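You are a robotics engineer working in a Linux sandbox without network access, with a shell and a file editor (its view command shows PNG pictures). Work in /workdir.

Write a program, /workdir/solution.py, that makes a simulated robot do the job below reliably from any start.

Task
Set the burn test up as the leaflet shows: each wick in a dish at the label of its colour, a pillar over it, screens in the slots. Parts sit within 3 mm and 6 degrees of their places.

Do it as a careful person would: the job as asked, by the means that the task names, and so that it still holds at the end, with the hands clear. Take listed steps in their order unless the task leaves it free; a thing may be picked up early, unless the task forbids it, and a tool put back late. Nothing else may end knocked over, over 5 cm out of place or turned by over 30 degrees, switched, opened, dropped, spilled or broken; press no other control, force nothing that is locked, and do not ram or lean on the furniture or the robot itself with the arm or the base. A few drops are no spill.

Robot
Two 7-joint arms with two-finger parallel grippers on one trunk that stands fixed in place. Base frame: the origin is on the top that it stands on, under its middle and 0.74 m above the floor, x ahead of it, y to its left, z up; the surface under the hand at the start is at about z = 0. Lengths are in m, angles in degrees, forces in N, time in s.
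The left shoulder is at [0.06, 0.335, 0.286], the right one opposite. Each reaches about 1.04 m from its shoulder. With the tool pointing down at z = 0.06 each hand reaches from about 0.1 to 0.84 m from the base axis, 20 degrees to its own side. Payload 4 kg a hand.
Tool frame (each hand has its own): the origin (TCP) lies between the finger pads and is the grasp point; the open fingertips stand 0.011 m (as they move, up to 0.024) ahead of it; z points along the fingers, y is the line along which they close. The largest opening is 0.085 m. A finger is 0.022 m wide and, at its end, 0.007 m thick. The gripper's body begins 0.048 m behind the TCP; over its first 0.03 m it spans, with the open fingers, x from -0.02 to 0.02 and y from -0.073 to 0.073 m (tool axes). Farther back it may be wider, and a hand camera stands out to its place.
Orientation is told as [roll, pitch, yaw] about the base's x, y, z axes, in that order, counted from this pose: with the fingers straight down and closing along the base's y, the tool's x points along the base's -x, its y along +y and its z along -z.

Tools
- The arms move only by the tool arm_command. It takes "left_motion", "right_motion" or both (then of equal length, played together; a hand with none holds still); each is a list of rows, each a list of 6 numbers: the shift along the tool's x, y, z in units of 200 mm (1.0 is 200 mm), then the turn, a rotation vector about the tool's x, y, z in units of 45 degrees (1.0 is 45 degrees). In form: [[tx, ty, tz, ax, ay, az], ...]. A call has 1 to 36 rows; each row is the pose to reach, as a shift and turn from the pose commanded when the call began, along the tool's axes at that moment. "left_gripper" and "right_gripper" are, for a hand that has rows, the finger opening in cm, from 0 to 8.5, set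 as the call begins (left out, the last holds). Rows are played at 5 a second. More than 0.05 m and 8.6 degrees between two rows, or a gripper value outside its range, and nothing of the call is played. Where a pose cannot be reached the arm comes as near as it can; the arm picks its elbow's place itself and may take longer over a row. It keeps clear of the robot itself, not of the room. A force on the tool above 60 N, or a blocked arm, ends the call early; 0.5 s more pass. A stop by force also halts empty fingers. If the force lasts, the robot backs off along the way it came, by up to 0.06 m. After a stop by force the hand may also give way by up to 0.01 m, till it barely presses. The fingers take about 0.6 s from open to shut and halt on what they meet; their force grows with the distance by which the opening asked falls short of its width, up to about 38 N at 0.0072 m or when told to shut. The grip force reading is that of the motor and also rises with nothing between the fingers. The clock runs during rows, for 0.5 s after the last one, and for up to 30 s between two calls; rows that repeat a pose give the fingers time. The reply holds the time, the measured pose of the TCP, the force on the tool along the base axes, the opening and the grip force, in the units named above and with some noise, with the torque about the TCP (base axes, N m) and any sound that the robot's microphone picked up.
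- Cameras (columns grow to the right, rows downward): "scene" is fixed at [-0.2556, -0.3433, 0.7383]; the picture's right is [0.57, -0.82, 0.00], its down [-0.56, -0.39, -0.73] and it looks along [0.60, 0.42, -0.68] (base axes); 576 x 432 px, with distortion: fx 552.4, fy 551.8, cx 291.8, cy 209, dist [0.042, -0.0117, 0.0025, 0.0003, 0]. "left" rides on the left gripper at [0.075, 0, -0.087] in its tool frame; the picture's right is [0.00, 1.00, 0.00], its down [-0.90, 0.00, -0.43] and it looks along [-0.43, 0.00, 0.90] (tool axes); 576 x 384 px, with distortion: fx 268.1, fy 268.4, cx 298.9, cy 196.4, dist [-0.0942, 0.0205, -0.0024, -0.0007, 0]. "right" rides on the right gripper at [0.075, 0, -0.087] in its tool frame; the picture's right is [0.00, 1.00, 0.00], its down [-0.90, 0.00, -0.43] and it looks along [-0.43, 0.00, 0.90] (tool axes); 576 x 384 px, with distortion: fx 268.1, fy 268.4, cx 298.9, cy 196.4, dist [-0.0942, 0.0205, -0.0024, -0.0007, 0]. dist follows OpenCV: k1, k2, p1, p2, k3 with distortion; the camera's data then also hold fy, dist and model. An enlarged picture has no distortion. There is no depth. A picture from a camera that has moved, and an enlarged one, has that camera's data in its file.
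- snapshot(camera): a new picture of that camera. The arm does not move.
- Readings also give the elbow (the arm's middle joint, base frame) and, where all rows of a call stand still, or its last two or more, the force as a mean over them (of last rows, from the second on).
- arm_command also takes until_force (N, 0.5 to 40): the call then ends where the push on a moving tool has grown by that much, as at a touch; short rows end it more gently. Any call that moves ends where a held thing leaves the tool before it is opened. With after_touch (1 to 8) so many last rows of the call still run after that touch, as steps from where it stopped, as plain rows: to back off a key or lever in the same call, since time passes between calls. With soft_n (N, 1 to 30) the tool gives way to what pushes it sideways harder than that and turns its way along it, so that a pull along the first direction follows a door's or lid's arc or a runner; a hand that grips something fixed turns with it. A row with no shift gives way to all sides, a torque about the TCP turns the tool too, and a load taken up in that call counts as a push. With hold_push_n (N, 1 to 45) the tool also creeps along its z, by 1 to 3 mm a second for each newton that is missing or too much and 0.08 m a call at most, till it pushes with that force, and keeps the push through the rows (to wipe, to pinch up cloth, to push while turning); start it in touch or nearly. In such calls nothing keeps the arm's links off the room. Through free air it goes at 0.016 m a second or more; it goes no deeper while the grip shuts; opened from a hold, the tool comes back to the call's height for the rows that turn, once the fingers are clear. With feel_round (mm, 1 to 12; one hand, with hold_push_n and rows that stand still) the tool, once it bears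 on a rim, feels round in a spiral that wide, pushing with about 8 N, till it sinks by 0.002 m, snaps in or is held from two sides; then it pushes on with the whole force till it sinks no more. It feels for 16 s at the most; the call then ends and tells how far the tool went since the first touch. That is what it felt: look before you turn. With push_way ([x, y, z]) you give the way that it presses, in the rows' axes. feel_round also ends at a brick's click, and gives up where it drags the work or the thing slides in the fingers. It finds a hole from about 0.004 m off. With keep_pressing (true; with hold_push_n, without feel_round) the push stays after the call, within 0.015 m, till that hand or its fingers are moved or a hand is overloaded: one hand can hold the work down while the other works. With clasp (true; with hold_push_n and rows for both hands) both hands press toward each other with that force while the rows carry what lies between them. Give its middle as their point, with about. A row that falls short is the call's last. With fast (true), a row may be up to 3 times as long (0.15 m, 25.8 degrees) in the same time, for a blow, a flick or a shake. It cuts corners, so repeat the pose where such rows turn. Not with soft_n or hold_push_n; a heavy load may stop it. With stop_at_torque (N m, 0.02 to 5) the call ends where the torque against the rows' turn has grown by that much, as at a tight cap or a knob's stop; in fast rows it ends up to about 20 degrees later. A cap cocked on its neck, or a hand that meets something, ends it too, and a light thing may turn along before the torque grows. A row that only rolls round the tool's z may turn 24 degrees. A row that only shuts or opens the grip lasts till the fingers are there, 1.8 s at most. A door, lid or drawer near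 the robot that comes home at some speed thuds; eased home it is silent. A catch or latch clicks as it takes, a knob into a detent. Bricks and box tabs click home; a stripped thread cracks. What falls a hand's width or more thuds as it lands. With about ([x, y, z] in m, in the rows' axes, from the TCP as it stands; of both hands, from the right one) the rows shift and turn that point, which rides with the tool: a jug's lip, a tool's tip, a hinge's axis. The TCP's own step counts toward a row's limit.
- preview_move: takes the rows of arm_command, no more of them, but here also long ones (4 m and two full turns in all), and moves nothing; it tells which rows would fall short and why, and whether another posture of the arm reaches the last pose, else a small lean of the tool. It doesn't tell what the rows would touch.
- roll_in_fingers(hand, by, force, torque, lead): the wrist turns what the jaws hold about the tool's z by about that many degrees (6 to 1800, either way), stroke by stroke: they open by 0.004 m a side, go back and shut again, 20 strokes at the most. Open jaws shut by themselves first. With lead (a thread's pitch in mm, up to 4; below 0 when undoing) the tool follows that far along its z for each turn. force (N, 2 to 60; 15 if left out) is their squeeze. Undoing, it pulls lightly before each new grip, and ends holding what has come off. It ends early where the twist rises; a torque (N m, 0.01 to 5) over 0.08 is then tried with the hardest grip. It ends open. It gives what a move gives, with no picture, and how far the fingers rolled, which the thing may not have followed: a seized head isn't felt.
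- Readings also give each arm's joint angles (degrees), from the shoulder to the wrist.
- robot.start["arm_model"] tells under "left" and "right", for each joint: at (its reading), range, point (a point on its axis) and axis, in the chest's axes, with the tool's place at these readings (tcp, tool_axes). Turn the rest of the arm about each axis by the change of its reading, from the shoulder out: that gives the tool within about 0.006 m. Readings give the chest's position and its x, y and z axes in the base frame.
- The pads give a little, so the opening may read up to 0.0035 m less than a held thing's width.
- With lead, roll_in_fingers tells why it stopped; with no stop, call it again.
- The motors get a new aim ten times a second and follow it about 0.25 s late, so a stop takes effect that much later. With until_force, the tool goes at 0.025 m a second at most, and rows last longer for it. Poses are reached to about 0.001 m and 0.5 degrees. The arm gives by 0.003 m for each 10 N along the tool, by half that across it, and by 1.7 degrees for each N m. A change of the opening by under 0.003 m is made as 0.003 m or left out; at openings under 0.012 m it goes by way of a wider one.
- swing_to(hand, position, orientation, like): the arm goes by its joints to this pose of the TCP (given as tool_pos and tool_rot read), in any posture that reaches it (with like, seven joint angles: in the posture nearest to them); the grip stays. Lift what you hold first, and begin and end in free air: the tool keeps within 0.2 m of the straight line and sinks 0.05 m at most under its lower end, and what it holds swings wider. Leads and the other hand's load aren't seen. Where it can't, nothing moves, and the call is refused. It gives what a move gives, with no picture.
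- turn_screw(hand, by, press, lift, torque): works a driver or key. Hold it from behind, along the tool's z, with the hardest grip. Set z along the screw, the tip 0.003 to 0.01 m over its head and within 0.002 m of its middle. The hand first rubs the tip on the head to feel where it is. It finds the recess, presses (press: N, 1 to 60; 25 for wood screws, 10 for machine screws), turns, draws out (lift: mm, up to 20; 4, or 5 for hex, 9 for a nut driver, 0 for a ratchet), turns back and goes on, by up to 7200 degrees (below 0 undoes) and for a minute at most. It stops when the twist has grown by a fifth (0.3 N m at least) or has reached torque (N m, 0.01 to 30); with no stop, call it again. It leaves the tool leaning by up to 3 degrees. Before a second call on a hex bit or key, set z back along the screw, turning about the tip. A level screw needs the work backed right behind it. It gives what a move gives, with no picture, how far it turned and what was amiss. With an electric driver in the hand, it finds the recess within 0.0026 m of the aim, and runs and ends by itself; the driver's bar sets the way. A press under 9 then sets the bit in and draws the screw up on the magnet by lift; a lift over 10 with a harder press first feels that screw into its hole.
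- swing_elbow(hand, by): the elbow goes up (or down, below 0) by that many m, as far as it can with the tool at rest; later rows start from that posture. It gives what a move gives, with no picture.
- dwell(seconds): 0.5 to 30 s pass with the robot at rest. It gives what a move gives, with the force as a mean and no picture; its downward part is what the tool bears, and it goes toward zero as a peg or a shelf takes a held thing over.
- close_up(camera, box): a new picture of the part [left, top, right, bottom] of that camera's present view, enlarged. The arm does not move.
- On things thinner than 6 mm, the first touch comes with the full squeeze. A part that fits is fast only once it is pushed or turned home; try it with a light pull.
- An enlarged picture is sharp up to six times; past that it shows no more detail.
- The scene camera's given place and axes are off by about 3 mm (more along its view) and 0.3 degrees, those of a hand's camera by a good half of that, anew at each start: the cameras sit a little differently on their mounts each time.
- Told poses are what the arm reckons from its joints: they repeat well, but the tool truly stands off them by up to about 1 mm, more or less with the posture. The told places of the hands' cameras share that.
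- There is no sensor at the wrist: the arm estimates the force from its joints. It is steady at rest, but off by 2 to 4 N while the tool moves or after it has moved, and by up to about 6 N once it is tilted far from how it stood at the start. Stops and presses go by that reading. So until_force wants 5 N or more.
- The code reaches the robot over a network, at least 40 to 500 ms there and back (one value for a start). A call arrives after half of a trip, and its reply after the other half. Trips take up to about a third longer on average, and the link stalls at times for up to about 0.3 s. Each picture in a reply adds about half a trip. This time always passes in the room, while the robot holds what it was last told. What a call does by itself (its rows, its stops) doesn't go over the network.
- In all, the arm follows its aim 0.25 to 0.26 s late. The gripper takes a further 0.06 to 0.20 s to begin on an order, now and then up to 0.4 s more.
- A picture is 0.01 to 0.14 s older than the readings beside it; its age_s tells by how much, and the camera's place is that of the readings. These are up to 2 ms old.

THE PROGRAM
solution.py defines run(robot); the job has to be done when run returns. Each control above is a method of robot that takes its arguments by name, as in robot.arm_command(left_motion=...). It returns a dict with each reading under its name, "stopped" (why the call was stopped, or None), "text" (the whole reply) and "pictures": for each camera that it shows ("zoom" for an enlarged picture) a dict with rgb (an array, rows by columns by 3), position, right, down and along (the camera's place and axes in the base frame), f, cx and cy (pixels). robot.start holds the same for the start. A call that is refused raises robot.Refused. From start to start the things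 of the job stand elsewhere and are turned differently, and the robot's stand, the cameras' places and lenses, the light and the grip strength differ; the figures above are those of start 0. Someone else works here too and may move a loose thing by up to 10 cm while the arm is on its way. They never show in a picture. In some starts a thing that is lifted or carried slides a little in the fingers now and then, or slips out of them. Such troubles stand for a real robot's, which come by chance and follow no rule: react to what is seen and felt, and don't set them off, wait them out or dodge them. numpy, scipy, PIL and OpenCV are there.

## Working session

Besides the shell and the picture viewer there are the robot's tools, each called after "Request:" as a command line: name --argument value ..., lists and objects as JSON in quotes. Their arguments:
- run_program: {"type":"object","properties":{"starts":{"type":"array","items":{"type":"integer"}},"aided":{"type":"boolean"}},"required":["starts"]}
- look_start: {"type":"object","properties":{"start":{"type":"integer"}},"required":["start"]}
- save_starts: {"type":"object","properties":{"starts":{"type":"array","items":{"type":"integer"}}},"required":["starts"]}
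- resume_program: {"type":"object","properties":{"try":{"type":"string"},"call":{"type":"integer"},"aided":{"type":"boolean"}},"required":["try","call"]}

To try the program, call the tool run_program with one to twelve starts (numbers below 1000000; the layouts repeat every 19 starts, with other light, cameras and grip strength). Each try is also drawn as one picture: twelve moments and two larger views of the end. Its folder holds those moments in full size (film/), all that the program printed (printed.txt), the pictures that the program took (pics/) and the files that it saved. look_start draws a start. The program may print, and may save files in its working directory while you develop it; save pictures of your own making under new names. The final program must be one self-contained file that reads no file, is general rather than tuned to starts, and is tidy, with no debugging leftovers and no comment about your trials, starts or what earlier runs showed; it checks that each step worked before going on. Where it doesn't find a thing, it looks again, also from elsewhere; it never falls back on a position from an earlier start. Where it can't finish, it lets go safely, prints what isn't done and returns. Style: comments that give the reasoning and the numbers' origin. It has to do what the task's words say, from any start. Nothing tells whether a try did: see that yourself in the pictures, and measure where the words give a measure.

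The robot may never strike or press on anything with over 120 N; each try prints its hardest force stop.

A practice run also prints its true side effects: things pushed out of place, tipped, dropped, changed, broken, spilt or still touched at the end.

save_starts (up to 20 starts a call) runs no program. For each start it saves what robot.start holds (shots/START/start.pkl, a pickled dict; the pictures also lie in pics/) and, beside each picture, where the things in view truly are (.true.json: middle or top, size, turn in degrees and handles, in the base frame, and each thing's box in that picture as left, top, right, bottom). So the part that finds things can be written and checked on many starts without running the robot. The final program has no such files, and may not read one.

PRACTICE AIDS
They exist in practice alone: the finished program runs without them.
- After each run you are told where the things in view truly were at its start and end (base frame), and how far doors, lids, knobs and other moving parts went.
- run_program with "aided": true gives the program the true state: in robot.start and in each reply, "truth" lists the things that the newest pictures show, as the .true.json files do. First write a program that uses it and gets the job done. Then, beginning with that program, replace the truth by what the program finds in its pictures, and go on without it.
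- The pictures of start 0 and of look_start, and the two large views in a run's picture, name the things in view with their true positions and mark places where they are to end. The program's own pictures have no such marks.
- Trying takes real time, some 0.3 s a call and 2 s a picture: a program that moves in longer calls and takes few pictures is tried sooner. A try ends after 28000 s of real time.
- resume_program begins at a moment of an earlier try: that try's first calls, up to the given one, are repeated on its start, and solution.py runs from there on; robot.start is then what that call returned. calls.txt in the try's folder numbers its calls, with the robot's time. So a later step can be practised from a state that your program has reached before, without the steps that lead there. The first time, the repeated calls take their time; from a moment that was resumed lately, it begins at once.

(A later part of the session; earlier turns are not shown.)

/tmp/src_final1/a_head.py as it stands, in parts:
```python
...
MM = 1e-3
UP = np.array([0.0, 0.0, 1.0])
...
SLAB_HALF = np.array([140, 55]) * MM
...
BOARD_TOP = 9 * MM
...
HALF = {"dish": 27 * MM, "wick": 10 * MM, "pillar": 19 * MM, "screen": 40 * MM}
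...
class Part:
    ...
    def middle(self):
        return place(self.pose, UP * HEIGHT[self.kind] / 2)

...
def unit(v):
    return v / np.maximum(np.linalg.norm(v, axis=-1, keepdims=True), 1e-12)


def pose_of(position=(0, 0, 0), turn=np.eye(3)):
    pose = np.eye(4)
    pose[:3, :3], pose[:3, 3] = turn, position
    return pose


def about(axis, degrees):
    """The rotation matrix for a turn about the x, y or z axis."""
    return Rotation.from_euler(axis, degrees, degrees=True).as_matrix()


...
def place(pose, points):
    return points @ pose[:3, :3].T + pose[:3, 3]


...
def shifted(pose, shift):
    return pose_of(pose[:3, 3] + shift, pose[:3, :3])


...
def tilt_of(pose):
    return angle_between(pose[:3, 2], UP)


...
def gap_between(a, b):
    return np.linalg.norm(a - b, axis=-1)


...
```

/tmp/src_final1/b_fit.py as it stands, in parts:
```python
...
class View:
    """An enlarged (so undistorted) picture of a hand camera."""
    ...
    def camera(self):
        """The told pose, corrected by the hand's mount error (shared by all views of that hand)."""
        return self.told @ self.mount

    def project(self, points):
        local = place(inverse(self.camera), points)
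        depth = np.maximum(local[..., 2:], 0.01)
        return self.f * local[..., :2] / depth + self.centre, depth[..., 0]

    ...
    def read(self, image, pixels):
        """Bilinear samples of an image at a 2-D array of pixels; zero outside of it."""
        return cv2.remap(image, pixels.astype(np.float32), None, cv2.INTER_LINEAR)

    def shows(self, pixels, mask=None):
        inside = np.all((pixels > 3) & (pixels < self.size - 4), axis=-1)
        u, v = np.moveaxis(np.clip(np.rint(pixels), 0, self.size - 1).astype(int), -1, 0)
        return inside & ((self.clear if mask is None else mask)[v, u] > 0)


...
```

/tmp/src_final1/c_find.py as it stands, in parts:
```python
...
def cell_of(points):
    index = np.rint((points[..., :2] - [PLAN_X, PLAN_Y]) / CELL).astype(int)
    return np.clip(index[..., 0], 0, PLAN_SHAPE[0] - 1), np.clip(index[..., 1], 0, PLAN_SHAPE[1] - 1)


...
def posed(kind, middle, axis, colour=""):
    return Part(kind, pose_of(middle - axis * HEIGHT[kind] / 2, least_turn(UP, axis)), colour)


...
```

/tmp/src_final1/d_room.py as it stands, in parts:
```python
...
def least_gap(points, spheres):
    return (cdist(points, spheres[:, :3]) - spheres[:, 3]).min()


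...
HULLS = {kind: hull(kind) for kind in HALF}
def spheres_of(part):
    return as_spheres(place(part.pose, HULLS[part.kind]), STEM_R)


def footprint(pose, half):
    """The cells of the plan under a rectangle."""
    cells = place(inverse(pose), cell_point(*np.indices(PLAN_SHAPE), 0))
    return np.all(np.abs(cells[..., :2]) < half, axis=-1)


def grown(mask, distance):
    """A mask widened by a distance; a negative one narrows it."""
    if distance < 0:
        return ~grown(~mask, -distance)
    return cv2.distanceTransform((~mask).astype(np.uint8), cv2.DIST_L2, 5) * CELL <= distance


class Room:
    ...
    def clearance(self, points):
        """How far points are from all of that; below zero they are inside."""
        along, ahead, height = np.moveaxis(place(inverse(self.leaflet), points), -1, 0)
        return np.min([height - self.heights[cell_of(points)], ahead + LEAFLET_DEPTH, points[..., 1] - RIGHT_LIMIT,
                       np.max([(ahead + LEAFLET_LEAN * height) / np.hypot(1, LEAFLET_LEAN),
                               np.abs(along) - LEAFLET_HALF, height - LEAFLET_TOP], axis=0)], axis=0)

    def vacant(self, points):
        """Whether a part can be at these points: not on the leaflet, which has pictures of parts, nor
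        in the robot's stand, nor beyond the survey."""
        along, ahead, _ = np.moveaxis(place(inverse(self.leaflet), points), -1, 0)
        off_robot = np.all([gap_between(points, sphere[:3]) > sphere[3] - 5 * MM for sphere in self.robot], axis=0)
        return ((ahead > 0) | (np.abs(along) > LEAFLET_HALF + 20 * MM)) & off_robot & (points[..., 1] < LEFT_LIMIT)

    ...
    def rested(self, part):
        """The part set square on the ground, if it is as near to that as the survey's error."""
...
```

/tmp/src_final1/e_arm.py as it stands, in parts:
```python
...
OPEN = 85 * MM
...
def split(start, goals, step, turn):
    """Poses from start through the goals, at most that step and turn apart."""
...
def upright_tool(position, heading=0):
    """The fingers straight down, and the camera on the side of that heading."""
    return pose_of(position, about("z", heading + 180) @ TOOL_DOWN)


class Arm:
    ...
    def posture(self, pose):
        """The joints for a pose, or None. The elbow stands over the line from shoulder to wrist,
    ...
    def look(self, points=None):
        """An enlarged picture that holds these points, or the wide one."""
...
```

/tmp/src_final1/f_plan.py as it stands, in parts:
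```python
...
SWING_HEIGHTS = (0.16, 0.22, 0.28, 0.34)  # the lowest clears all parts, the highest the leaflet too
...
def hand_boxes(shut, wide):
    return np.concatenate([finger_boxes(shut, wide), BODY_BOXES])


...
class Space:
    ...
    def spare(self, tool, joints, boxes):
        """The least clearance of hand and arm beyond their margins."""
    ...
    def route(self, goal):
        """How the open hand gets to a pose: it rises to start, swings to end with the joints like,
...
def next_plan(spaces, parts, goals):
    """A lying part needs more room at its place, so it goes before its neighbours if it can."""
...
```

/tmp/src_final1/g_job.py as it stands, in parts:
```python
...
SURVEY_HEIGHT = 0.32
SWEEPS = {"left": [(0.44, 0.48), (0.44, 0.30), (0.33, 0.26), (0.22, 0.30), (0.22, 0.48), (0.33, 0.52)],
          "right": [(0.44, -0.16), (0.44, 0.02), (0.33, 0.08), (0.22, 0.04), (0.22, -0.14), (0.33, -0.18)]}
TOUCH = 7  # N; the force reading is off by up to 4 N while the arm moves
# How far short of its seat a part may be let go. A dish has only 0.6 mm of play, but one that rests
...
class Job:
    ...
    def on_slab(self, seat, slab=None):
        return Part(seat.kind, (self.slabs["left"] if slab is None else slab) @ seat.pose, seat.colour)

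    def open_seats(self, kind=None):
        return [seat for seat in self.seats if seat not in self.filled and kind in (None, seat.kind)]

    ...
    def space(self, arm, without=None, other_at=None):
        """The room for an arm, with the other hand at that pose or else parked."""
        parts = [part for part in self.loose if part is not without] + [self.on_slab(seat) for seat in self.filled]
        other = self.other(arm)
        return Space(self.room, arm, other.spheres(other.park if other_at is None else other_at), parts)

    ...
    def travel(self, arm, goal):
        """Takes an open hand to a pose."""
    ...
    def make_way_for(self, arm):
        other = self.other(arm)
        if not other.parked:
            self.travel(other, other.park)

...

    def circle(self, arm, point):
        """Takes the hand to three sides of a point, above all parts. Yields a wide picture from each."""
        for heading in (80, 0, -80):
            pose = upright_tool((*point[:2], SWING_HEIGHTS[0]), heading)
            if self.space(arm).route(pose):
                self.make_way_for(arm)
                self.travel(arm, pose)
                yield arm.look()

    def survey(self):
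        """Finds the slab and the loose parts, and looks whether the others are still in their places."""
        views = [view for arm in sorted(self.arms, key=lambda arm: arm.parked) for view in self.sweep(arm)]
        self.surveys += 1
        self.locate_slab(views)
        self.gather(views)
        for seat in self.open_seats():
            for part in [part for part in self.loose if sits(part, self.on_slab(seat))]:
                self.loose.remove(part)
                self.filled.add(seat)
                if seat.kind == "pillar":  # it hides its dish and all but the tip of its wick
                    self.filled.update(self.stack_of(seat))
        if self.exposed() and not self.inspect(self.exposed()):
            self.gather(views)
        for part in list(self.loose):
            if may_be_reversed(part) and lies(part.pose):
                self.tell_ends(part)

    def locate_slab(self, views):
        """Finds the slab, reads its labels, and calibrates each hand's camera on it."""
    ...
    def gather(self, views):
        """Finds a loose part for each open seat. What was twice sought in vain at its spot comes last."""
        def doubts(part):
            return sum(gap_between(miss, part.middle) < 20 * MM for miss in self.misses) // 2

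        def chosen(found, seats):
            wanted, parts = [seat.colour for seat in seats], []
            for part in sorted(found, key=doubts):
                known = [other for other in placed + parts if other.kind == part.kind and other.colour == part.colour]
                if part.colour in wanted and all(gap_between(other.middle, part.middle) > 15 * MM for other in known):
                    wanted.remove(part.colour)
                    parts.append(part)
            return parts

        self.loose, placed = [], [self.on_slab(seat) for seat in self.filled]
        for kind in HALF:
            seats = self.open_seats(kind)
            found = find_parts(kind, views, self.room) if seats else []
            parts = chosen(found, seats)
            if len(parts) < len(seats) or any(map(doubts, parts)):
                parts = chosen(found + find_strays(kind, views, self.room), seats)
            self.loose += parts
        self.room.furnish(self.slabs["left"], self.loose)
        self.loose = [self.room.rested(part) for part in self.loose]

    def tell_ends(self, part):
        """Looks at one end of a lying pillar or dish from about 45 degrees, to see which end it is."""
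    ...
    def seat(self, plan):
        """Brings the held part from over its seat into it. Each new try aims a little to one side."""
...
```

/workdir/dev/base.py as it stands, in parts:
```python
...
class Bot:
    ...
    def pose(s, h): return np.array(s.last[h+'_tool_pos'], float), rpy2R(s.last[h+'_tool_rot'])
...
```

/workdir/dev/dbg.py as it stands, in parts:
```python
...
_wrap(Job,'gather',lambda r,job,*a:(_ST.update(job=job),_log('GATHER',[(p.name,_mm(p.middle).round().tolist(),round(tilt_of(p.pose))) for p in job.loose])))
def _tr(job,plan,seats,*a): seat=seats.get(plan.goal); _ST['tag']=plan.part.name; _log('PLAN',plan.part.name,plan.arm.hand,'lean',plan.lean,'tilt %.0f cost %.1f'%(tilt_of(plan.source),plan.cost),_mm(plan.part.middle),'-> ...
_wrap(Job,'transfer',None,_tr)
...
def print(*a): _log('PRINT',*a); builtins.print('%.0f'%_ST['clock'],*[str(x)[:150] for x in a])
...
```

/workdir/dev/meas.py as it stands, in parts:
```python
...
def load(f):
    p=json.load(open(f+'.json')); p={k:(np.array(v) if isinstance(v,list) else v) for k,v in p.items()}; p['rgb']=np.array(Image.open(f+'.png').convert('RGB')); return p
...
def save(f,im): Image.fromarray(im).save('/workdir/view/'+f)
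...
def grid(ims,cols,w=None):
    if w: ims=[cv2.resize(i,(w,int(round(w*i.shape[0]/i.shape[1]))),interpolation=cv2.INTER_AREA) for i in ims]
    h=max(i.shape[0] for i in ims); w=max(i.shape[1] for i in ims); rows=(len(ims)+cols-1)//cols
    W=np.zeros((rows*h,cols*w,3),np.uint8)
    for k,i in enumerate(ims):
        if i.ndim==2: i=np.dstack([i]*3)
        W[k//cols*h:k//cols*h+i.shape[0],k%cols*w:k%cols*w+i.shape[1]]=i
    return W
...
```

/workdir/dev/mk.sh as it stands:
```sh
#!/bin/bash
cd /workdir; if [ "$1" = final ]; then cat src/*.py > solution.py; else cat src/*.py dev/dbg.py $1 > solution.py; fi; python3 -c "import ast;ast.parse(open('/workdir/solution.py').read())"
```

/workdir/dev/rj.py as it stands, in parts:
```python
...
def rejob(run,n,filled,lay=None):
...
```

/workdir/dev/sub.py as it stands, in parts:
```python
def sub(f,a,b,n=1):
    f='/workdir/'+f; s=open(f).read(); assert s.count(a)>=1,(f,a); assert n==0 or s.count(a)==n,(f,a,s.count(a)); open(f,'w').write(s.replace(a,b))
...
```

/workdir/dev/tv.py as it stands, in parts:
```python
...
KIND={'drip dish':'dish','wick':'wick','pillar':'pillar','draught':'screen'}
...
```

View /workdir/view/a.png

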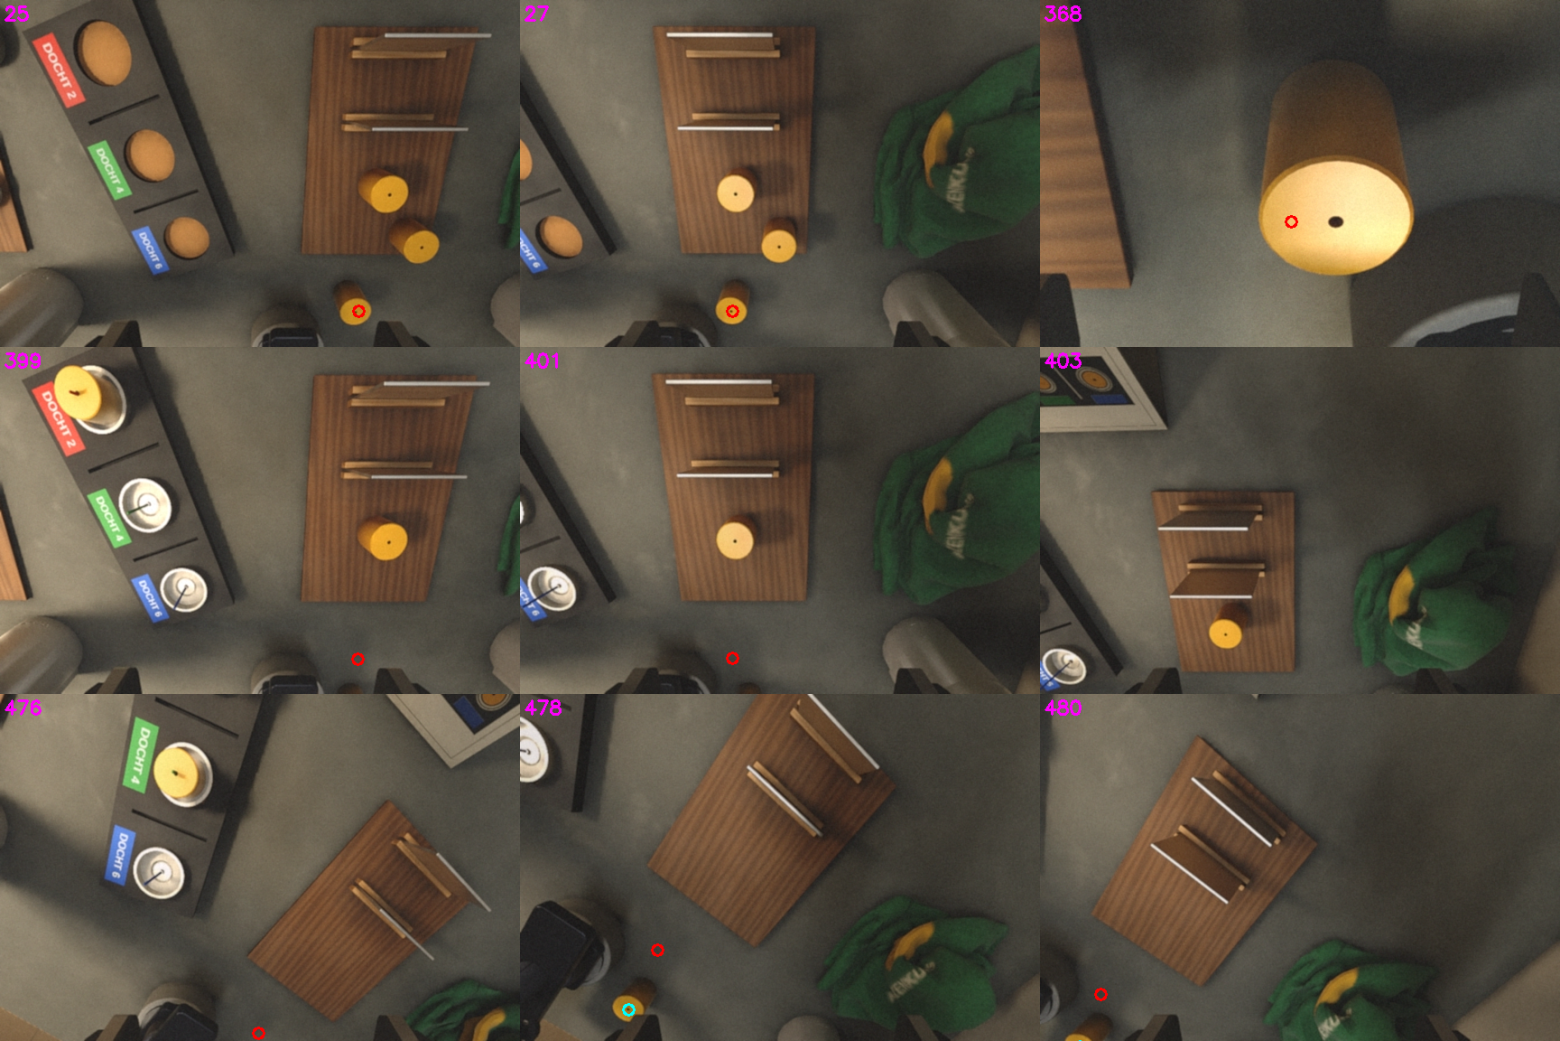

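```bash
cd /workdir; cat > /tmp/cov.py <<'E'
exec(open('/workdir/dev/rj.py').read())
import json
pts=[]
for s in range(19):
    T={}
    for f in glob.glob(f'/workdir/shots/{s}/**/*.true.json',recursive=True):
        d=json.load(open(f)); d=d if isinstance(d,list) else d.get('things',d)
        for t in d:
            c=t.get('centre')
            if c and any(k in t['name'] for k in KIND): T[(t['name'],tuple(np.round(c,3)))]=c
    P=np.array(list(T.values())); pts+= [(s,n[0],*c) for n,c in T.items()]
    print(s,len(P),P.min(0)[:2],P.max(0)[:2])
pickle.dump(pts,open('/tmp/pts.pkl','wb'))
for k in KIND:
    P=np.array([p[2:] for p in pts if k in p[1]]); print(k,P.min(0),P.max(0))
E
python3 /tmp/cov.py; grep -h "^.*SURVEY" runs/03[1-8]*/log.txt | wc -l; grep -n "PLAN_X\|PLAN_SHAPE\|PLAN_Y\|FAR_LIMIT\|LEFT_LIMIT\|RIGHT_LIMIT" src/*.py
```

```text
0 11 [ 0.167 -0.195] [0.458 0.495]
1 11 [ 0.106 -0.108] [0.507 0.553]
2 11 [ 0.137 -0.242] [0.464 0.442]
3 11 [ 0.218 -0.216] [0.516 0.427]
4 11 [ 0.071 -0.14 ] [0.364 0.541]
5 11 [ 0.224 -0.229] [0.463 0.417]
6 11 [ 0.241 -0.127] [0.468 0.587]
7 11 [ 0.148 -0.09 ] [0.467 0.543]
8 11 [ 0.148 -0.19 ] [0.462 0.413]
9 11 [ 0.218 -0.186] [0.479 0.487]
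10 11 [ 0.073 -0.14 ] [0.374 0.55 ]
11 11 [ 0.136 -0.129] [0.45  0.529]
12 11 [ 0.089 -0.19 ] [0.449 0.485]
13 11 [ 0.147 -0.09 ] [0.484 0.591]
14 10 [ 0.183 -0.146] [0.473 0.484]
15 11 [ 0.185 -0.126] [0.467 0.6  ]
16 11 [ 0.15  -0.167] [0.468 0.486]
17 11 [ 0.128 -0.097] [0.406 0.488]
18 11 [ 0.177 -0.222] [0.513 0.443]
drip dish [0.125 0.235 0.016] [0.484 0.46  0.019]
wick [0.111 0.379 0.005] [0.516 0.6   0.043]
pillar [ 0.071 -0.242  0.019] [0.318 0.001 0.035]
draught [ 0.284 -0.197  0.057] [ 0.449 -0.024  0.057]
114
src/c_find.py:6:# Plans of the table: cell [row, column] lies at x = PLAN_X + row * CELL, y = PLAN_Y + column * CELL.
src/c_find.py:7:CELL, PLAN_X, PLAN_Y, PLAN_SHAPE = 2 * MM, -0.02, -0.46, (350, 640)
src/c_find.py:17:    return np.stack(np.broadcast_arrays(PLAN_X + row * CELL, PLAN_Y + column * CELL, z), -1)
src/c_find.py:21:    index = np.rint((points[..., :2] - [PLAN_X, PLAN_Y]) / CELL).astype(int)
src/c_find.py:22:    return np.clip(index[..., 0], 0, PLAN_SHAPE[0] - 1), np.clip(index[..., 1], 0, PLAN_SHAPE[1] - 1)
src/c_find.py:37:        cells = np.array([[0, CELL, PLAN_X], [CELL, 0, PLAN_Y], [0, 0, z], [0, 0, 1]])
src/c_find.py:40:                                   lens @ inverse(view.camera)[:3] @ cells, PLAN_SHAPE[::-1],
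src/d_room.py:10:FAR_LIMIT, LEFT_LIMIT, RIGHT_LIMIT = 0.6, 0.7, -0.43  # the survey shows no more of the table than this
src/d_room.py:54:    cells = place(inverse(pose), cell_point(*np.indices(PLAN_SHAPE), 0))
src/d_room.py:76:        self.leaflet = feet[0] if feet else pose_of((FAR_LIMIT, 0, 0), about("z", 90))
src/d_room.py:78:        self.boards = np.zeros(PLAN_SHAPE, bool)
src/d_room.py:86:        self.racks = np.zeros(PLAN_SHAPE, bool)
src/d_room.py:104:        return np.min([height - self.heights[cell_of(points)], ahead + LEAFLET_DEPTH, points[..., 1] - RIGHT_LIMIT,
src/d_room.py:113:        return ((ahead > 0) | (np.abs(along) > LEAFLET_HALF + 20 * MM)) & off_robot & (points[..., 1] < LEFT_LIMIT)
src/d_room.py:117:        return self.vacant(cell_point(*np.indices(PLAN_SHAPE), 0)) & ~grown(self.cloth, -8 * MM)
src/f_plan.py:301:    cells = cell_point(*np.indices(PLAN_SHAPE), heights)
src/f_plan.py:311:        spot = cells[np.unravel_index(np.argmax(free), PLAN_SHAPE)]
```

View /workdir/runs/039_start175/film/11_1573s.png

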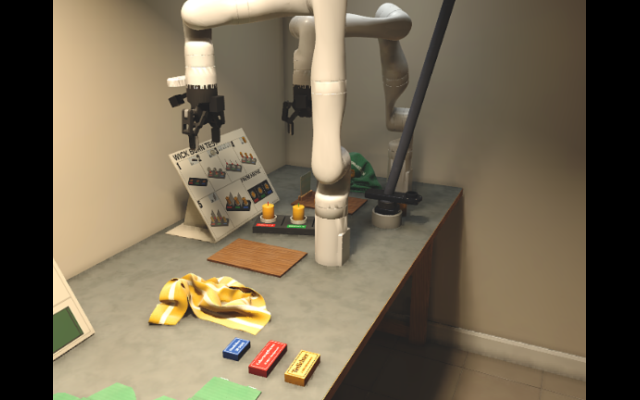

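```bash
cd /workdir; cat > /tmp/cov2.py <<'E'
exec(open('/workdir/dev/rj.py').read())
job=rejob('038_start152',1,[]); v0=job.sweeps[0][0]
def fake(arm,pose):
    cam=pose@arm.eye
    pic=dict(v0.s['pic']); pic.update(position=cam[:3,3],right=cam[:3,0],down=cam[:3,1],along=cam[:3,2])
    return View(pic,arm.hand,pose,OPEN,np.eye(4))
X,Y=np.meshgrid(np.arange(0.72,-0.16,-0.004),np.arange(0.8,-0.48,-0.004),indexing='ij')
def count(V,top=0.06):
    n=0
    for v in V:
        ok=np.ones(X.shape,bool)
        for z in (0.0,top):
            P=np.dstack([X,Y,X*0+z]); ok&=v.shows(v.project(P)[0])
        # occlusion by stand
        P=np.dstack([X,Y,X*0+top/2]); c=v.camera[:3,3]; d=unit(P-c); L=gap_between(P,c)
        for s in job.room.robot:
            t=np.clip(((s[:3]-c)*d).sum(-1),0,L); ok&=gap_between(c+t[...,None]*d,s[:3])>s[3]*0.9
        n=n+ok
    return n
pts=pickle.load(open('/tmp/pts.pkl','rb'))
def img(n,t):
    col=np.array([[60,0,0],[200,0,0],[230,200,0],[120,200,80],[0,160,0]],np.uint8)[np.minimum(n,4)].copy()
    col=cv2.resize(col,None,fx=2,fy=2,interpolation=cv2.INTER_NEAREST)
    px=lambda x,y:(int((0.8-y)/0.002),int((0.72-x)/0.002))
    m=np.zeros(col.shape[:2],np.uint8)
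    for p in pts: cv2.circle(col,px(p[2],p[3]),2,(255,255,255),-1); cv2.circle(m,px(p[2],p[3]),50,1,-1)
    cv2.drawContours(col,cv2.findContours(m,cv2.RETR_EXTERNAL,cv2.CHAIN_APPROX_NONE)[0],-1,(0,255,255),1)
    for s in job.room.robot:
        if s[2]<0.06: cv2.circle(col,px(*s[:2]),int(s[3]/0.002),(128,128,128),-1)
    return lab(col,t)
if __name__=='__main__' and len(sys.argv)==1:
    ims=[]
    for h in (0,40,-40):
        V=[fake(a,upright_tool((x,y,SURVEY_HEIGHT),h)) for a in job.arms for x,y in SWEEPS[a.hand]]
        ims.append(img(count(V),str(h)))
    save('a.png',grid(ims,2))
E
python3 /tmp/cov2.py
```

```text
(no output)
```

View /workdir/view/a.png

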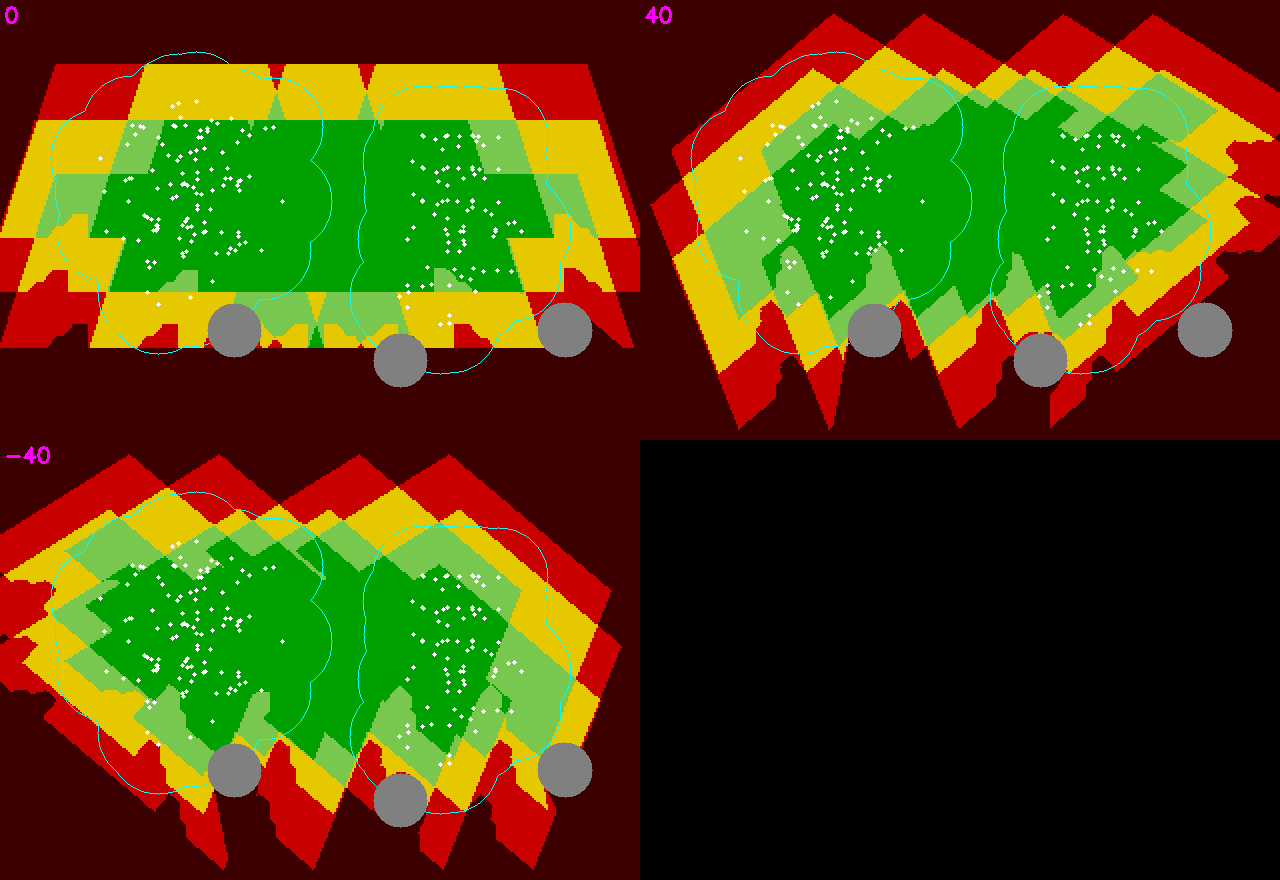

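```bash
cd /workdir; cat > /tmp/cov3.py <<'E'
import sys; sys.argv.append('x')
exec(open('/tmp/cov2.py').read())
NOOKS={"left":[(0.50,0.60,0),(0.36,0.64,0),(0.18,0.62,0),(0.08,0.60,30),(0.08,0.52,0),(0.16,0.16,0),(0.08,0.15,0),(0.08,0.12,-30)],
       "right":[(0.16,-0.16,0),(0.08,-0.15,0),(0.08,-0.12,30)]}
N=[]
for a in job.arms:
    for x,y,h in NOOKS[a.hand]:
        p=upright_tool((x,y,SURVEY_HEIGHT),h); r=job.space(a).route(p); q=a.posture(p)
        print(a.hand,x,y,h,bool(r),None if q is None else (q.round(),round(job.space(a).spare(p,q,hand_boxes(OPEN,OPEN)),3)))
        if r: N.append(fake(a,p)); a.tool=a.aim=p; a.joints=q
    print('park',bool(job.space(a).route(a.park))); a.tool=a.aim=a.park; a.joints=a.posture(a.park)
ims=[img(count(N),'nooks')]
for h in (0,40,-40):
    V=[fake(a,upright_tool((x,y,SURVEY_HEIGHT),h)) for a in job.arms for x,y in SWEEPS[a.hand]]
    ims.append(img(count(V+N),str(h)))
save('a.png',grid(ims,2))
E
python3 /tmp/cov3.py
```

```text
left 0.5 0.6 0 True (array([-32.,  29.,   0.,  66.,  -0.,  85.,  32.]), np.float64(0.123))
left 0.36 0.64 0 True (array([-46.,  17.,   0.,  84.,  -0.,  79.,  46.]), np.float64(0.224))
left 0.18 0.62 0 True (array([-67.,   1.,   0., 103.,  -0.,  76.,  68.]), np.float64(0.224))
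left 0.08 0.6 30 True (array([-86.,  -5.,   0., 109.,   0.,  76.,  56.]), np.float64(0.224))
left 0.08 0.52 0 True (array([-84., -16.,   0., 117.,   0.,  79.,  84.]), np.float64(0.191))
left 0.16 0.16 0 True (array([ 60., -15.,   1., 117.,   0.,  79., -59.]), np.float64(0.2))
left 0.08 0.15 0 True (array([ 84., -18.,   0., 118.,   0.,  80., -83.]), np.float64(0.133))
left 0.08 0.12 -30 True (array([ 85., -13.,   0., 115.,   0.,  78., -54.]), np.float64(0.114))
park True
right 0.16 -0.16 0 False (array([ 59., -15.,   0., 117.,   0.,  79., -59.]), np.float64(-0.06))
right 0.08 -0.15 0 False (array([ 83., -18.,  -0., 118.,  -0.,  80., -83.]), np.float64(-0.09))
right 0.08 -0.12 30 False (array([ 84., -13.,  -0., 115.,  -0.,  78., -54.]), np.float64(-0.059))
park True
```

View /workdir/view/a.png

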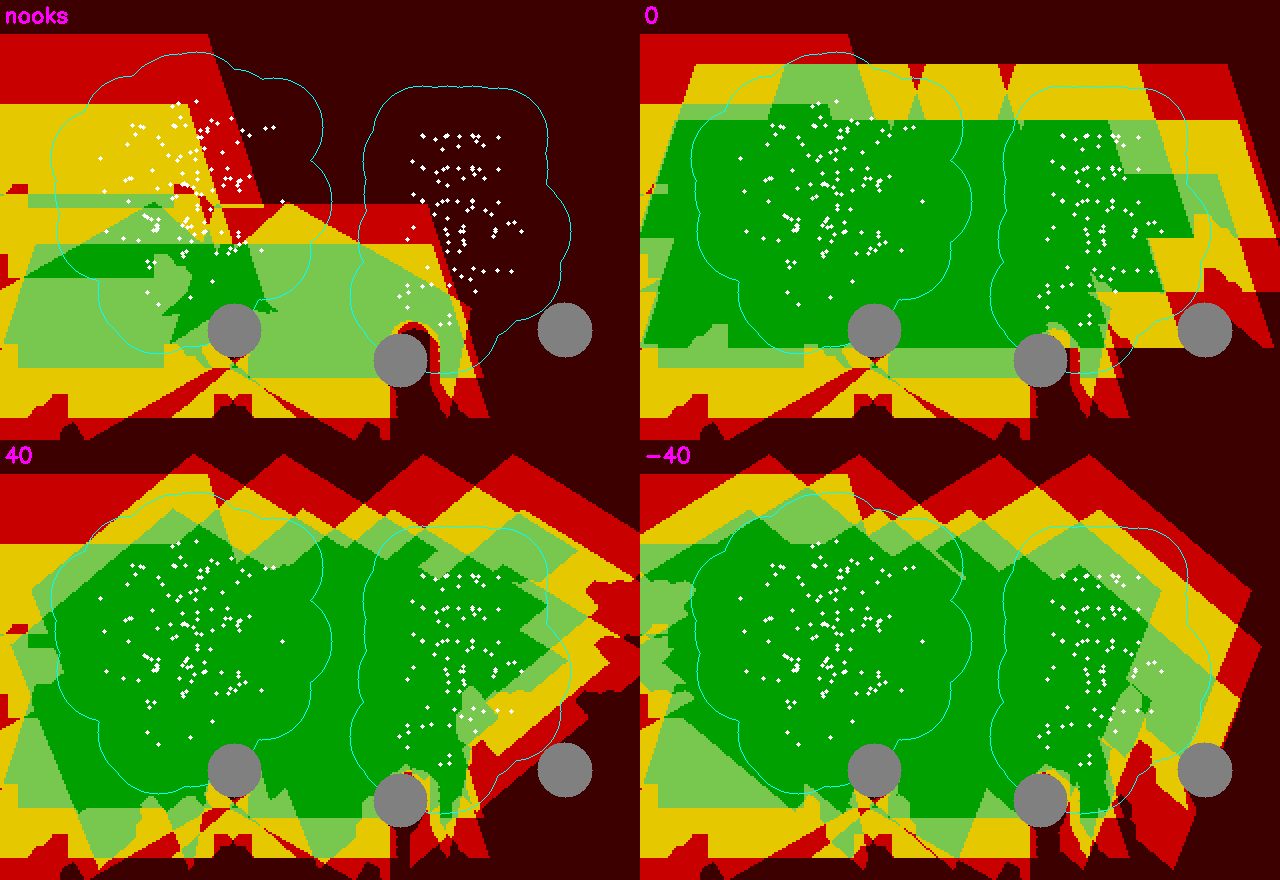

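```bash
cd /workdir; cat > /tmp/cov3.py <<'E'
import sys; sys.argv.append('x')
exec(open('/tmp/cov2.py').read())
NOOKS={"left":[(0.42,0.64,0),(0.26,0.62,0),(0.20,0.52,0),(0.24,0.20,0),(0.20,0.10,0)],
       "right":[(0.20,-0.05,0),(0.20,-0.14,0),(0.26,-0.22,0)]}
N=[]
for a in job.arms:
    for x,y,h in NOOKS[a.hand]:
        p=pose_of((x,y,SURVEY_HEIGHT),about('y',20)@upright_tool((x,y,SURVEY_HEIGHT),h)[:3,:3]); r=job.space(a).route(p); q=a.posture(p)
        print(a.hand,x,y,h,p[:3,2].round(2),bool(r),None if q is None else (q.round(),round(job.space(a).spare(p,q,hand_boxes(OPEN,OPEN)),3)))
        if r: N.append(fake(a,p)); a.tool=a.aim=p; a.joints=q
    print('park',bool(job.space(a).route(a.park))); a.tool=a.aim=a.park; a.joints=a.posture(a.park)
ims=[img(count(N),'nooks')]
for h in (0,40,-40):
    V=[fake(a,upright_tool((x,y,SURVEY_HEIGHT),h)) for a in job.arms for x,y in SWEEPS[a.hand]]
    ims.append(img(count(V+N),str(h)))
save('a.png',grid(ims,2))
E
python3 /tmp/cov3.py
```

```text
left 0.42 0.64 0 [-0.34  0.   -0.94] True (array([-34.,  36.,   0.,  57.,  11., 104.,  35.]), np.float64(0.143))
left 0.26 0.62 0 [-0.34  0.   -0.94] True (array([-43.,  16.,   0.,  88.,  14.,  90.,  42.]), np.float64(0.224))
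left 0.2 0.52 0 [-0.34  0.   -0.94] True (array([-37.,   2.,   1., 106.,  12.,  88.,  36.]), np.float64(0.224))
left 0.24 0.2 0 [-0.34  0.   -0.94] True (array([ 25.,   2.,   1., 106.,  -8.,  91., -23.]), np.float64(0.224))
left 0.2 0.1 0 [-0.34  0.   -0.94] True (array([ 43.,   5.,   0., 102., -13.,  88., -40.]), np.float64(0.224))
park True
right 0.2 -0.05 0 [-0.34  0.   -0.94] True (array([ 49.,  10.,   0.,  97., -15.,  87., -46.]), np.float64(0.034))
right 0.2 -0.14 0 [-0.34  0.   -0.94] True (array([ 38.,   1.,   0., 106., -12.,  88., -35.]), np.float64(0.034))
right 0.26 -0.22 0 [-0.34  0.   -0.94] True (array([ 20.,   3.,   0., 104.,  -7.,  91., -19.]), np.float64(0.033))
park True
```

View /workdir/view/a.png

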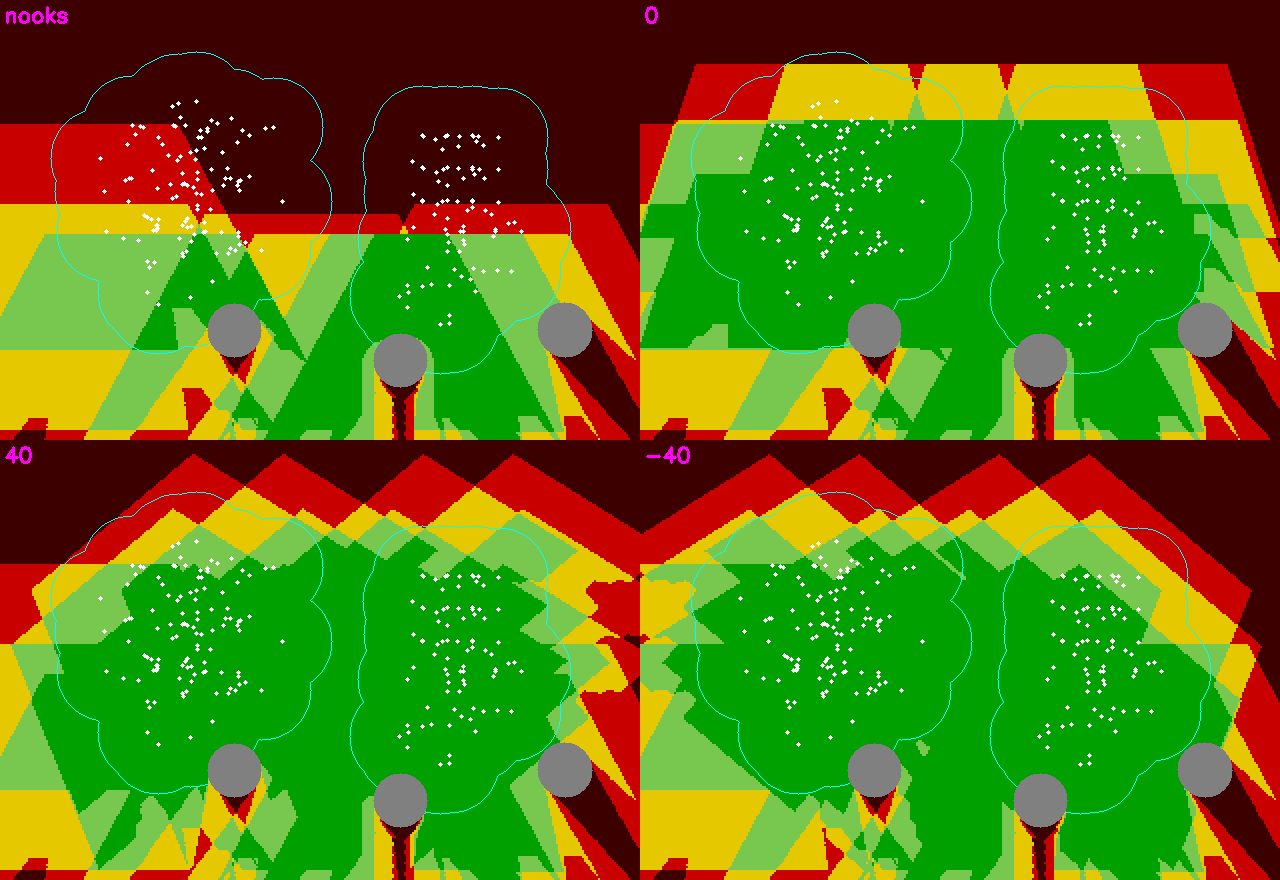

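```bash
cd /workdir; cat > /tmp/e7.py <<'E'
exec(open('/workdir/dev/sub.py').read())
sub('src/c_find.py','2 * MM, -0.02, -0.46, (350, 640)','2 * MM, -0.12, -0.46, (400, 640)')
sub('src/g_job.py','''TOUCH = 7  #''','''# From here, with the fingers leaning back, they also see the strip beside the robot's post and columns.
REAR_LEAN = 15
REAR_SWEEPS = {"left": [(0.26, 0.62), (0.18, 0.60), (0.20, 0.52), (0.23, 0.20), (0.19, 0.10)],
               "right": [(0.19, -0.05), (0.19, -0.13), (0.25, -0.20)]}
TOUCH = 7  #''')
sub('src/g_job.py','''    def circle(self, arm, point):
        """Takes the hand to three sides of a point, above all parts. Yields a wide picture from each."""
        for heading in (80, 0, -80):
            pose = upright_tool((*point[:2], SWING_HEIGHTS[0]), heading)
            if self.space(arm).route(pose):
                self.make_way_for(arm)
                self.travel(arm, pose)
                yield arm.look()
''','''    def visit(self, arm, poses):
        """Takes the hand to those poses to which it has a free way. Yields a wide picture from each."""
        for pose in poses:
            if self.space(arm).route(pose):
                self.make_way_for(arm)
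                self.travel(arm, pose)
                yield arm.look()

    def circle(self, arm, point):
        """Visits three sides of a point, above all parts."""
        return self.visit(arm, [upright_tool((*point[:2], SWING_HEIGHTS[0]), heading) for heading in (80, 0, -80)])

    def rear_sweep(self, arm):
        leaning = pose_of(turn=about("y", -REAR_LEAN))
        return self.visit(arm, [upright_tool((x, y, SURVEY_HEIGHT)) @ leaning for x, y in REAR_SWEEPS[arm.hand]])
''')
sub('src/g_job.py','''        self.locate_slab(views)
        self.gather(views)
''','''        self.locate_slab(views)
        if not self.gather(views):
            views += [view for arm in self.arms for view in self.rear_sweep(arm)]
            self.gather(views)
''')
sub('src/g_job.py','''        """Finds a loose part for each open seat. What was twice sought in vain at its spot comes last."""''',
'''        """Finds a loose part for each open seat. What was twice sought in vain at its spot is doubtful
        and comes last. Returns whether all are found, and none is doubtful."""''')
sub('src/g_job.py','''        self.loose = [self.room.rested(part) for part in self.loose]
''','''        self.loose = [self.room.rested(part) for part in self.loose]
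        return len(self.loose) == len(self.open_seats()) and not any(map(doubts, self.loose))
''')
E
python3 /tmp/e7.py; cat > /tmp/cov3.py <<'E'
import sys; sys.argv.append('x')
exec(open('/tmp/cov2.py').read())
N=[]
for a in job.arms:
    for x,y in REAR_SWEEPS[a.hand]:
        p=upright_tool((x,y,SURVEY_HEIGHT))@pose_of(turn=about('y',-REAR_LEAN)); r=job.space(a).route(p); q=a.posture(p)
        print(a.hand,x,y,p[:3,2].round(2),bool(r),None if q is None else (q.round(),round(job.space(a).spare(p,q,hand_boxes(OPEN,OPEN)),3)))
        if r: N.append(fake(a,p)); a.tool=a.aim=p; a.joints=q
    print('park',bool(job.space(a).route(a.park))); a.tool=a.aim=a.park; a.joints=a.posture(a.park)
ims=[img(count(N),'nooks')]
for h in (0,):
    V=[fake(a,upright_tool((x,y,SURVEY_HEIGHT),h)) for a in job.arms for x,y in SWEEPS[a.hand]]
    ims.append(img(count(V+N),str(h)))
save('a.png',grid(ims,2))
E
python3 /tmp/cov3.py
```

```text
left 0.26 0.62 [-0.26  0.   -0.97] True (array([-46.,  13.,   0.,  90.,  11.,  87.,  45.]), np.float64(0.224))
left 0.18 0.6 [-0.26  0.   -0.97] True (array([-53.,   5.,   0., 101.,  12.,  83.,  51.]), np.float64(0.224))
left 0.2 0.52 [-0.26  0.   -0.97] True (array([-40.,  -2.,   1., 108.,  10.,  85.,  39.]), np.float64(0.224))
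left 0.23 0.2 [-0.26  0.   -0.97] True (array([ 28.,  -3.,   1., 109.,  -7.,  87., -26.]), np.float64(0.224))
left 0.19 0.1 [-0.26  0.   -0.97] True (array([ 48.,   1.,   0., 105., -11.,  84., -45.]), np.float64(0.224))
park True
right 0.19 -0.05 [-0.26  0.   -0.97] True (array([ 53.,   6.,   0.,  99., -12.,  84., -51.]), np.float64(0.035))
right 0.19 -0.13 [-0.26  0.   -0.97] True (array([ 44.,  -2.,   0., 108., -10.,  85., -41.]), np.float64(0.026))
right 0.25 -0.2 [-0.26  0.   -0.97] True (array([ 26.,  -0.,   0., 107.,  -6.,  87., -24.]), np.float64(0.032))
park True
```

```bash
cd /workdir; cat > dev/tmoved.py <<'E'
# planner test: a part moved by up to 10 cm
exec(open('/workdir/dev/rj.py').read())
import os
runs={}
for r in sorted(os.listdir('/workdir/runs')):
    if r[:3] in('031','033','038') and os.path.exists(f'/workdir/runs/{r}/state1.pkl'): runs[int(r.split('start')[1])%19]=r
def moved(job,part,rng,d=None):
    for _ in range(40):
        a=rng.uniform(0,360); sh=about('z',a)[:,0]*(d or rng.uniform(0.05,0.1))
        p=Part(part.kind,shifted(part.pose,sh),part.colour); pts=place(p.pose,HULLS[p.kind]); h=job.room.heights[cell_of(pts)]
        if np.ptp(h)>0 or h.max()>BOARD_TOP or job.room.cloth[cell_of(pts)].any(): continue
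        p.pose=shifted(p.pose,UP*(h.max()-pts[:,2].min())); pts=place(p.pose,HULLS[p.kind])
        others=np.vstack([job.room.robot]+[spheres_of(o) for o in job.loose if o is not part])
        if least_gap(pts,others)<0.012 or job.room.clearance(pts+[0,0,0.03]).min()<0.012 or not job.room.vacant(pts).all(): continue
        if grown(footprint(job.slabs['left'],SLAB_HALF),0.01)[cell_of(pts)].any(): continue
        return job.room.rested(p)
def setup(job,all_loose,part,p):
    order=list(HALF); k=order.index(part.kind)
    job.filled={s for s in job.seats if order.index(s.kind)<k}
    job.loose=[p if o is part else o for o in all_loose if order.index(o.kind)>k or o is part]
if __name__=='__main__':
  for lay in eval(sys.argv[1]):
    job=rejob(runs[lay],1,[]); L=list(job.loose); rng=np.random.default_rng(lay+int(sys.argv[2]))
    for part in L:
        if part.kind=='screen' or not eval(sys.argv[3]): continue
        for rep in range(int(sys.argv[4])):
            job.loose=L; p=moved(job,part,rng)
            if p is None: continue
            setup(job,L,part,p); t=time.time()
            goals=[job.on_slab(s) for s in job.open_seats(p.kind)]
            pl=next_plan(job.spaces,[p],goals)
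            print(lay,p.name,(p.middle*1000).round().astype(int).tolist(),'tilt %.0f'%tilt_of(p.pose),'FAIL' if not pl else '%s lean %d cost %.1f %s'%(pl.arm.hand,pl.lean,pl.cost,'' if pl.goal in goals else 'STATION'),'%.0fs'%(time.time()-t),flush=True)
            if not pl: pickle.dump((lay,L.index(part),p.pose),open('/tmp/fail_%d_%d_%d_%s.pkl'%(lay,L.index(part),rep,sys.argv[2]),'wb'))
E
cat > /tmp/t175.py <<'E'
import sys; __name__='x'
exec(open('/workdir/dev/tmoved.py').read())
print(sorted(runs))
job=rejob(runs[4],1,[]); L=list(job.loose)
part=min([p for p in L if p.kind=='pillar'],key=lambda p:p.middle[0])
for xy in [(-0.021,-0.095),(-0.02,-0.12),(0.0,-0.15),(0.0,-0.085),(0.03,-0.075),(0.08,0.01)]:
    p=posed('pillar',np.array([*xy,0.026]),UP); setup(job,L,part,p); t=time.time()
    goals=[job.on_slab(s) for s in job.open_seats(p.kind)]
    pl=next_plan(job.spaces,[p],goals)
    print(xy,'FAIL' if not pl else '%s lean %d cost %.1f %s %s'%(pl.arm.hand,pl.lean,pl.cost,pl.goal.middle,'' if pl.goal in goals else 'STATION'),'%.0fs'%(time.time()-t),flush=True)
E
export OMP_NUM_THREADS=1 OPENBLAS_NUM_THREADS=1; (timeout 3000 python3 dev/tmoved.py "sorted(runs)" 0 True 2 > /tmp/mv0.txt 2>&1 &); timeout 500 python3 /tmp/t175.py
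```

```text
Traceback (most recent call last):
  File "/tmp/t175.py", line 2, in <module>
    exec(open('/workdir/dev/tmoved.py').read())
    ~~~~^^^^^^^^^^^^^^^^^^^^^^^^^^^^^^^^^^^^^^^
  File "<string>", line 2, in <module>
  File "<string>", line 2, in <module>
  File "<string>", line 4, in <module>
  File "/workdir/src/f_plan.py", line 132, in <module>
    @dataclass
     ^^^^^^^^^
    return wrap(cls)
    return _process_class(cls, init, repr, eq, order, unsafe_hash,
                          frozen, match_args, kw_only, slots,
                          weakref_slot)
    and _is_type(type, cls, dataclasses, dataclasses.KW_ONLY,
        ~~~~~~~~^^^^^^^^^^^^^^^^^^^^^^^^^^^^^^^^^^^^^^^^^^^^^
                 _is_kw_only))):
                 ^^^^^^^^^^^^
    ns = sys.modules.get(cls.__module__).__dict__
         ^^^^^^^^^^^^^^^^^^^^^^^^^^^^^^^^^^^^^^^^
AttributeError: 'NoneType' object has no attribute '__dict__'. Did you mean: '__dir__'?
```

```bash
cd /workdir; sed -i "s/^if __name__=='__main__':/if len(sys.argv)>4:/" dev/tmoved.py; sed -i "1s/.*/import sys/" /tmp/t175.py; export OMP_NUM_THREADS=1 OPENBLAS_NUM_THREADS=1; timeout 500 python3 /tmp/t175.py; cat /tmp/mv0.txt | tail -40
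```

```text
[0, 1, 2, 3, 4, 6, 10, 12, 13, 14, 15, 16, 17, 18]
(-0.021, -0.095) left lean 10 cost 0.4 [0.3449 0.1904 0.048 ]  0s
(-0.02, -0.12) left lean 10 cost 0.4 [0.3449 0.1904 0.048 ]  1s
(0.0, -0.15) left lean 0 cost 0.4 [0.3449 0.1904 0.048 ]  0s
(0.0, -0.085) left lean 10 cost 0.3 [0.3449 0.1904 0.048 ]  0s
(0.03, -0.075) left lean 10 cost 0.3 [0.3449 0.1904 0.048 ]  0s
(0.08, 0.01) FAIL 8s
0 dish [478, 270, 10] tilt 0 left lean 0 cost 0.2  0s
0 dish [491, 275, 10] tilt 0 right lean -10 cost 0.5  0s
0 dish [286, 331, 28] tilt 20 right lean -10 cost 0.4  0s
0 dish [179, 275, 19] tilt 20 right lean 20 cost 0.4  1s
0 dish [415, 388, 19] tilt 0 left lean 0 cost 0.3  0s
0 dish [370, 404, 19] tilt 0 left lean 10 cost 0.3  0s
0 red wick [296, 458, 34] tilt 0 left lean 10 cost 0.4  0s
0 red wick [228, 544, 34] tilt 0 left lean 10 cost 0.4  0s
0 green wick [197, 454, 34] tilt 0 left lean 20 cost 0.9  0s
0 green wick [289, 478, 34] tilt 0 left lean 10 cost 0.4  0s
0 blue wick [444, 538, 9] tilt 93 left lean 50 cost 3.0  0s
0 blue wick [306, 495, 9] tilt 93 left lean 60 cost 3.8  0s
0 pillar [94, -191, 26] tilt 0 left lean 0 cost 0.1  0s
0 pillar [79, -139, 26] tilt 0 left lean 0 cost 0.1  0s
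0 pillar [257, -138, 35] tilt 0 left lean 0 cost 0.1  0s
0 pillar [279, -179, 35] tilt 0 right lean 10 cost 0.5  6s
```

```bash
cd /workdir; dev/mk.sh; sed -n 372,377p runs/039_start175/calls.txt
```

```text
372 693.2 s arm_command
373 694.6 s arm_command
374 696.4 s arm_command
375 698.5 s arm_command
376 704.0 s swing_to
377 704.8 s arm_command
```

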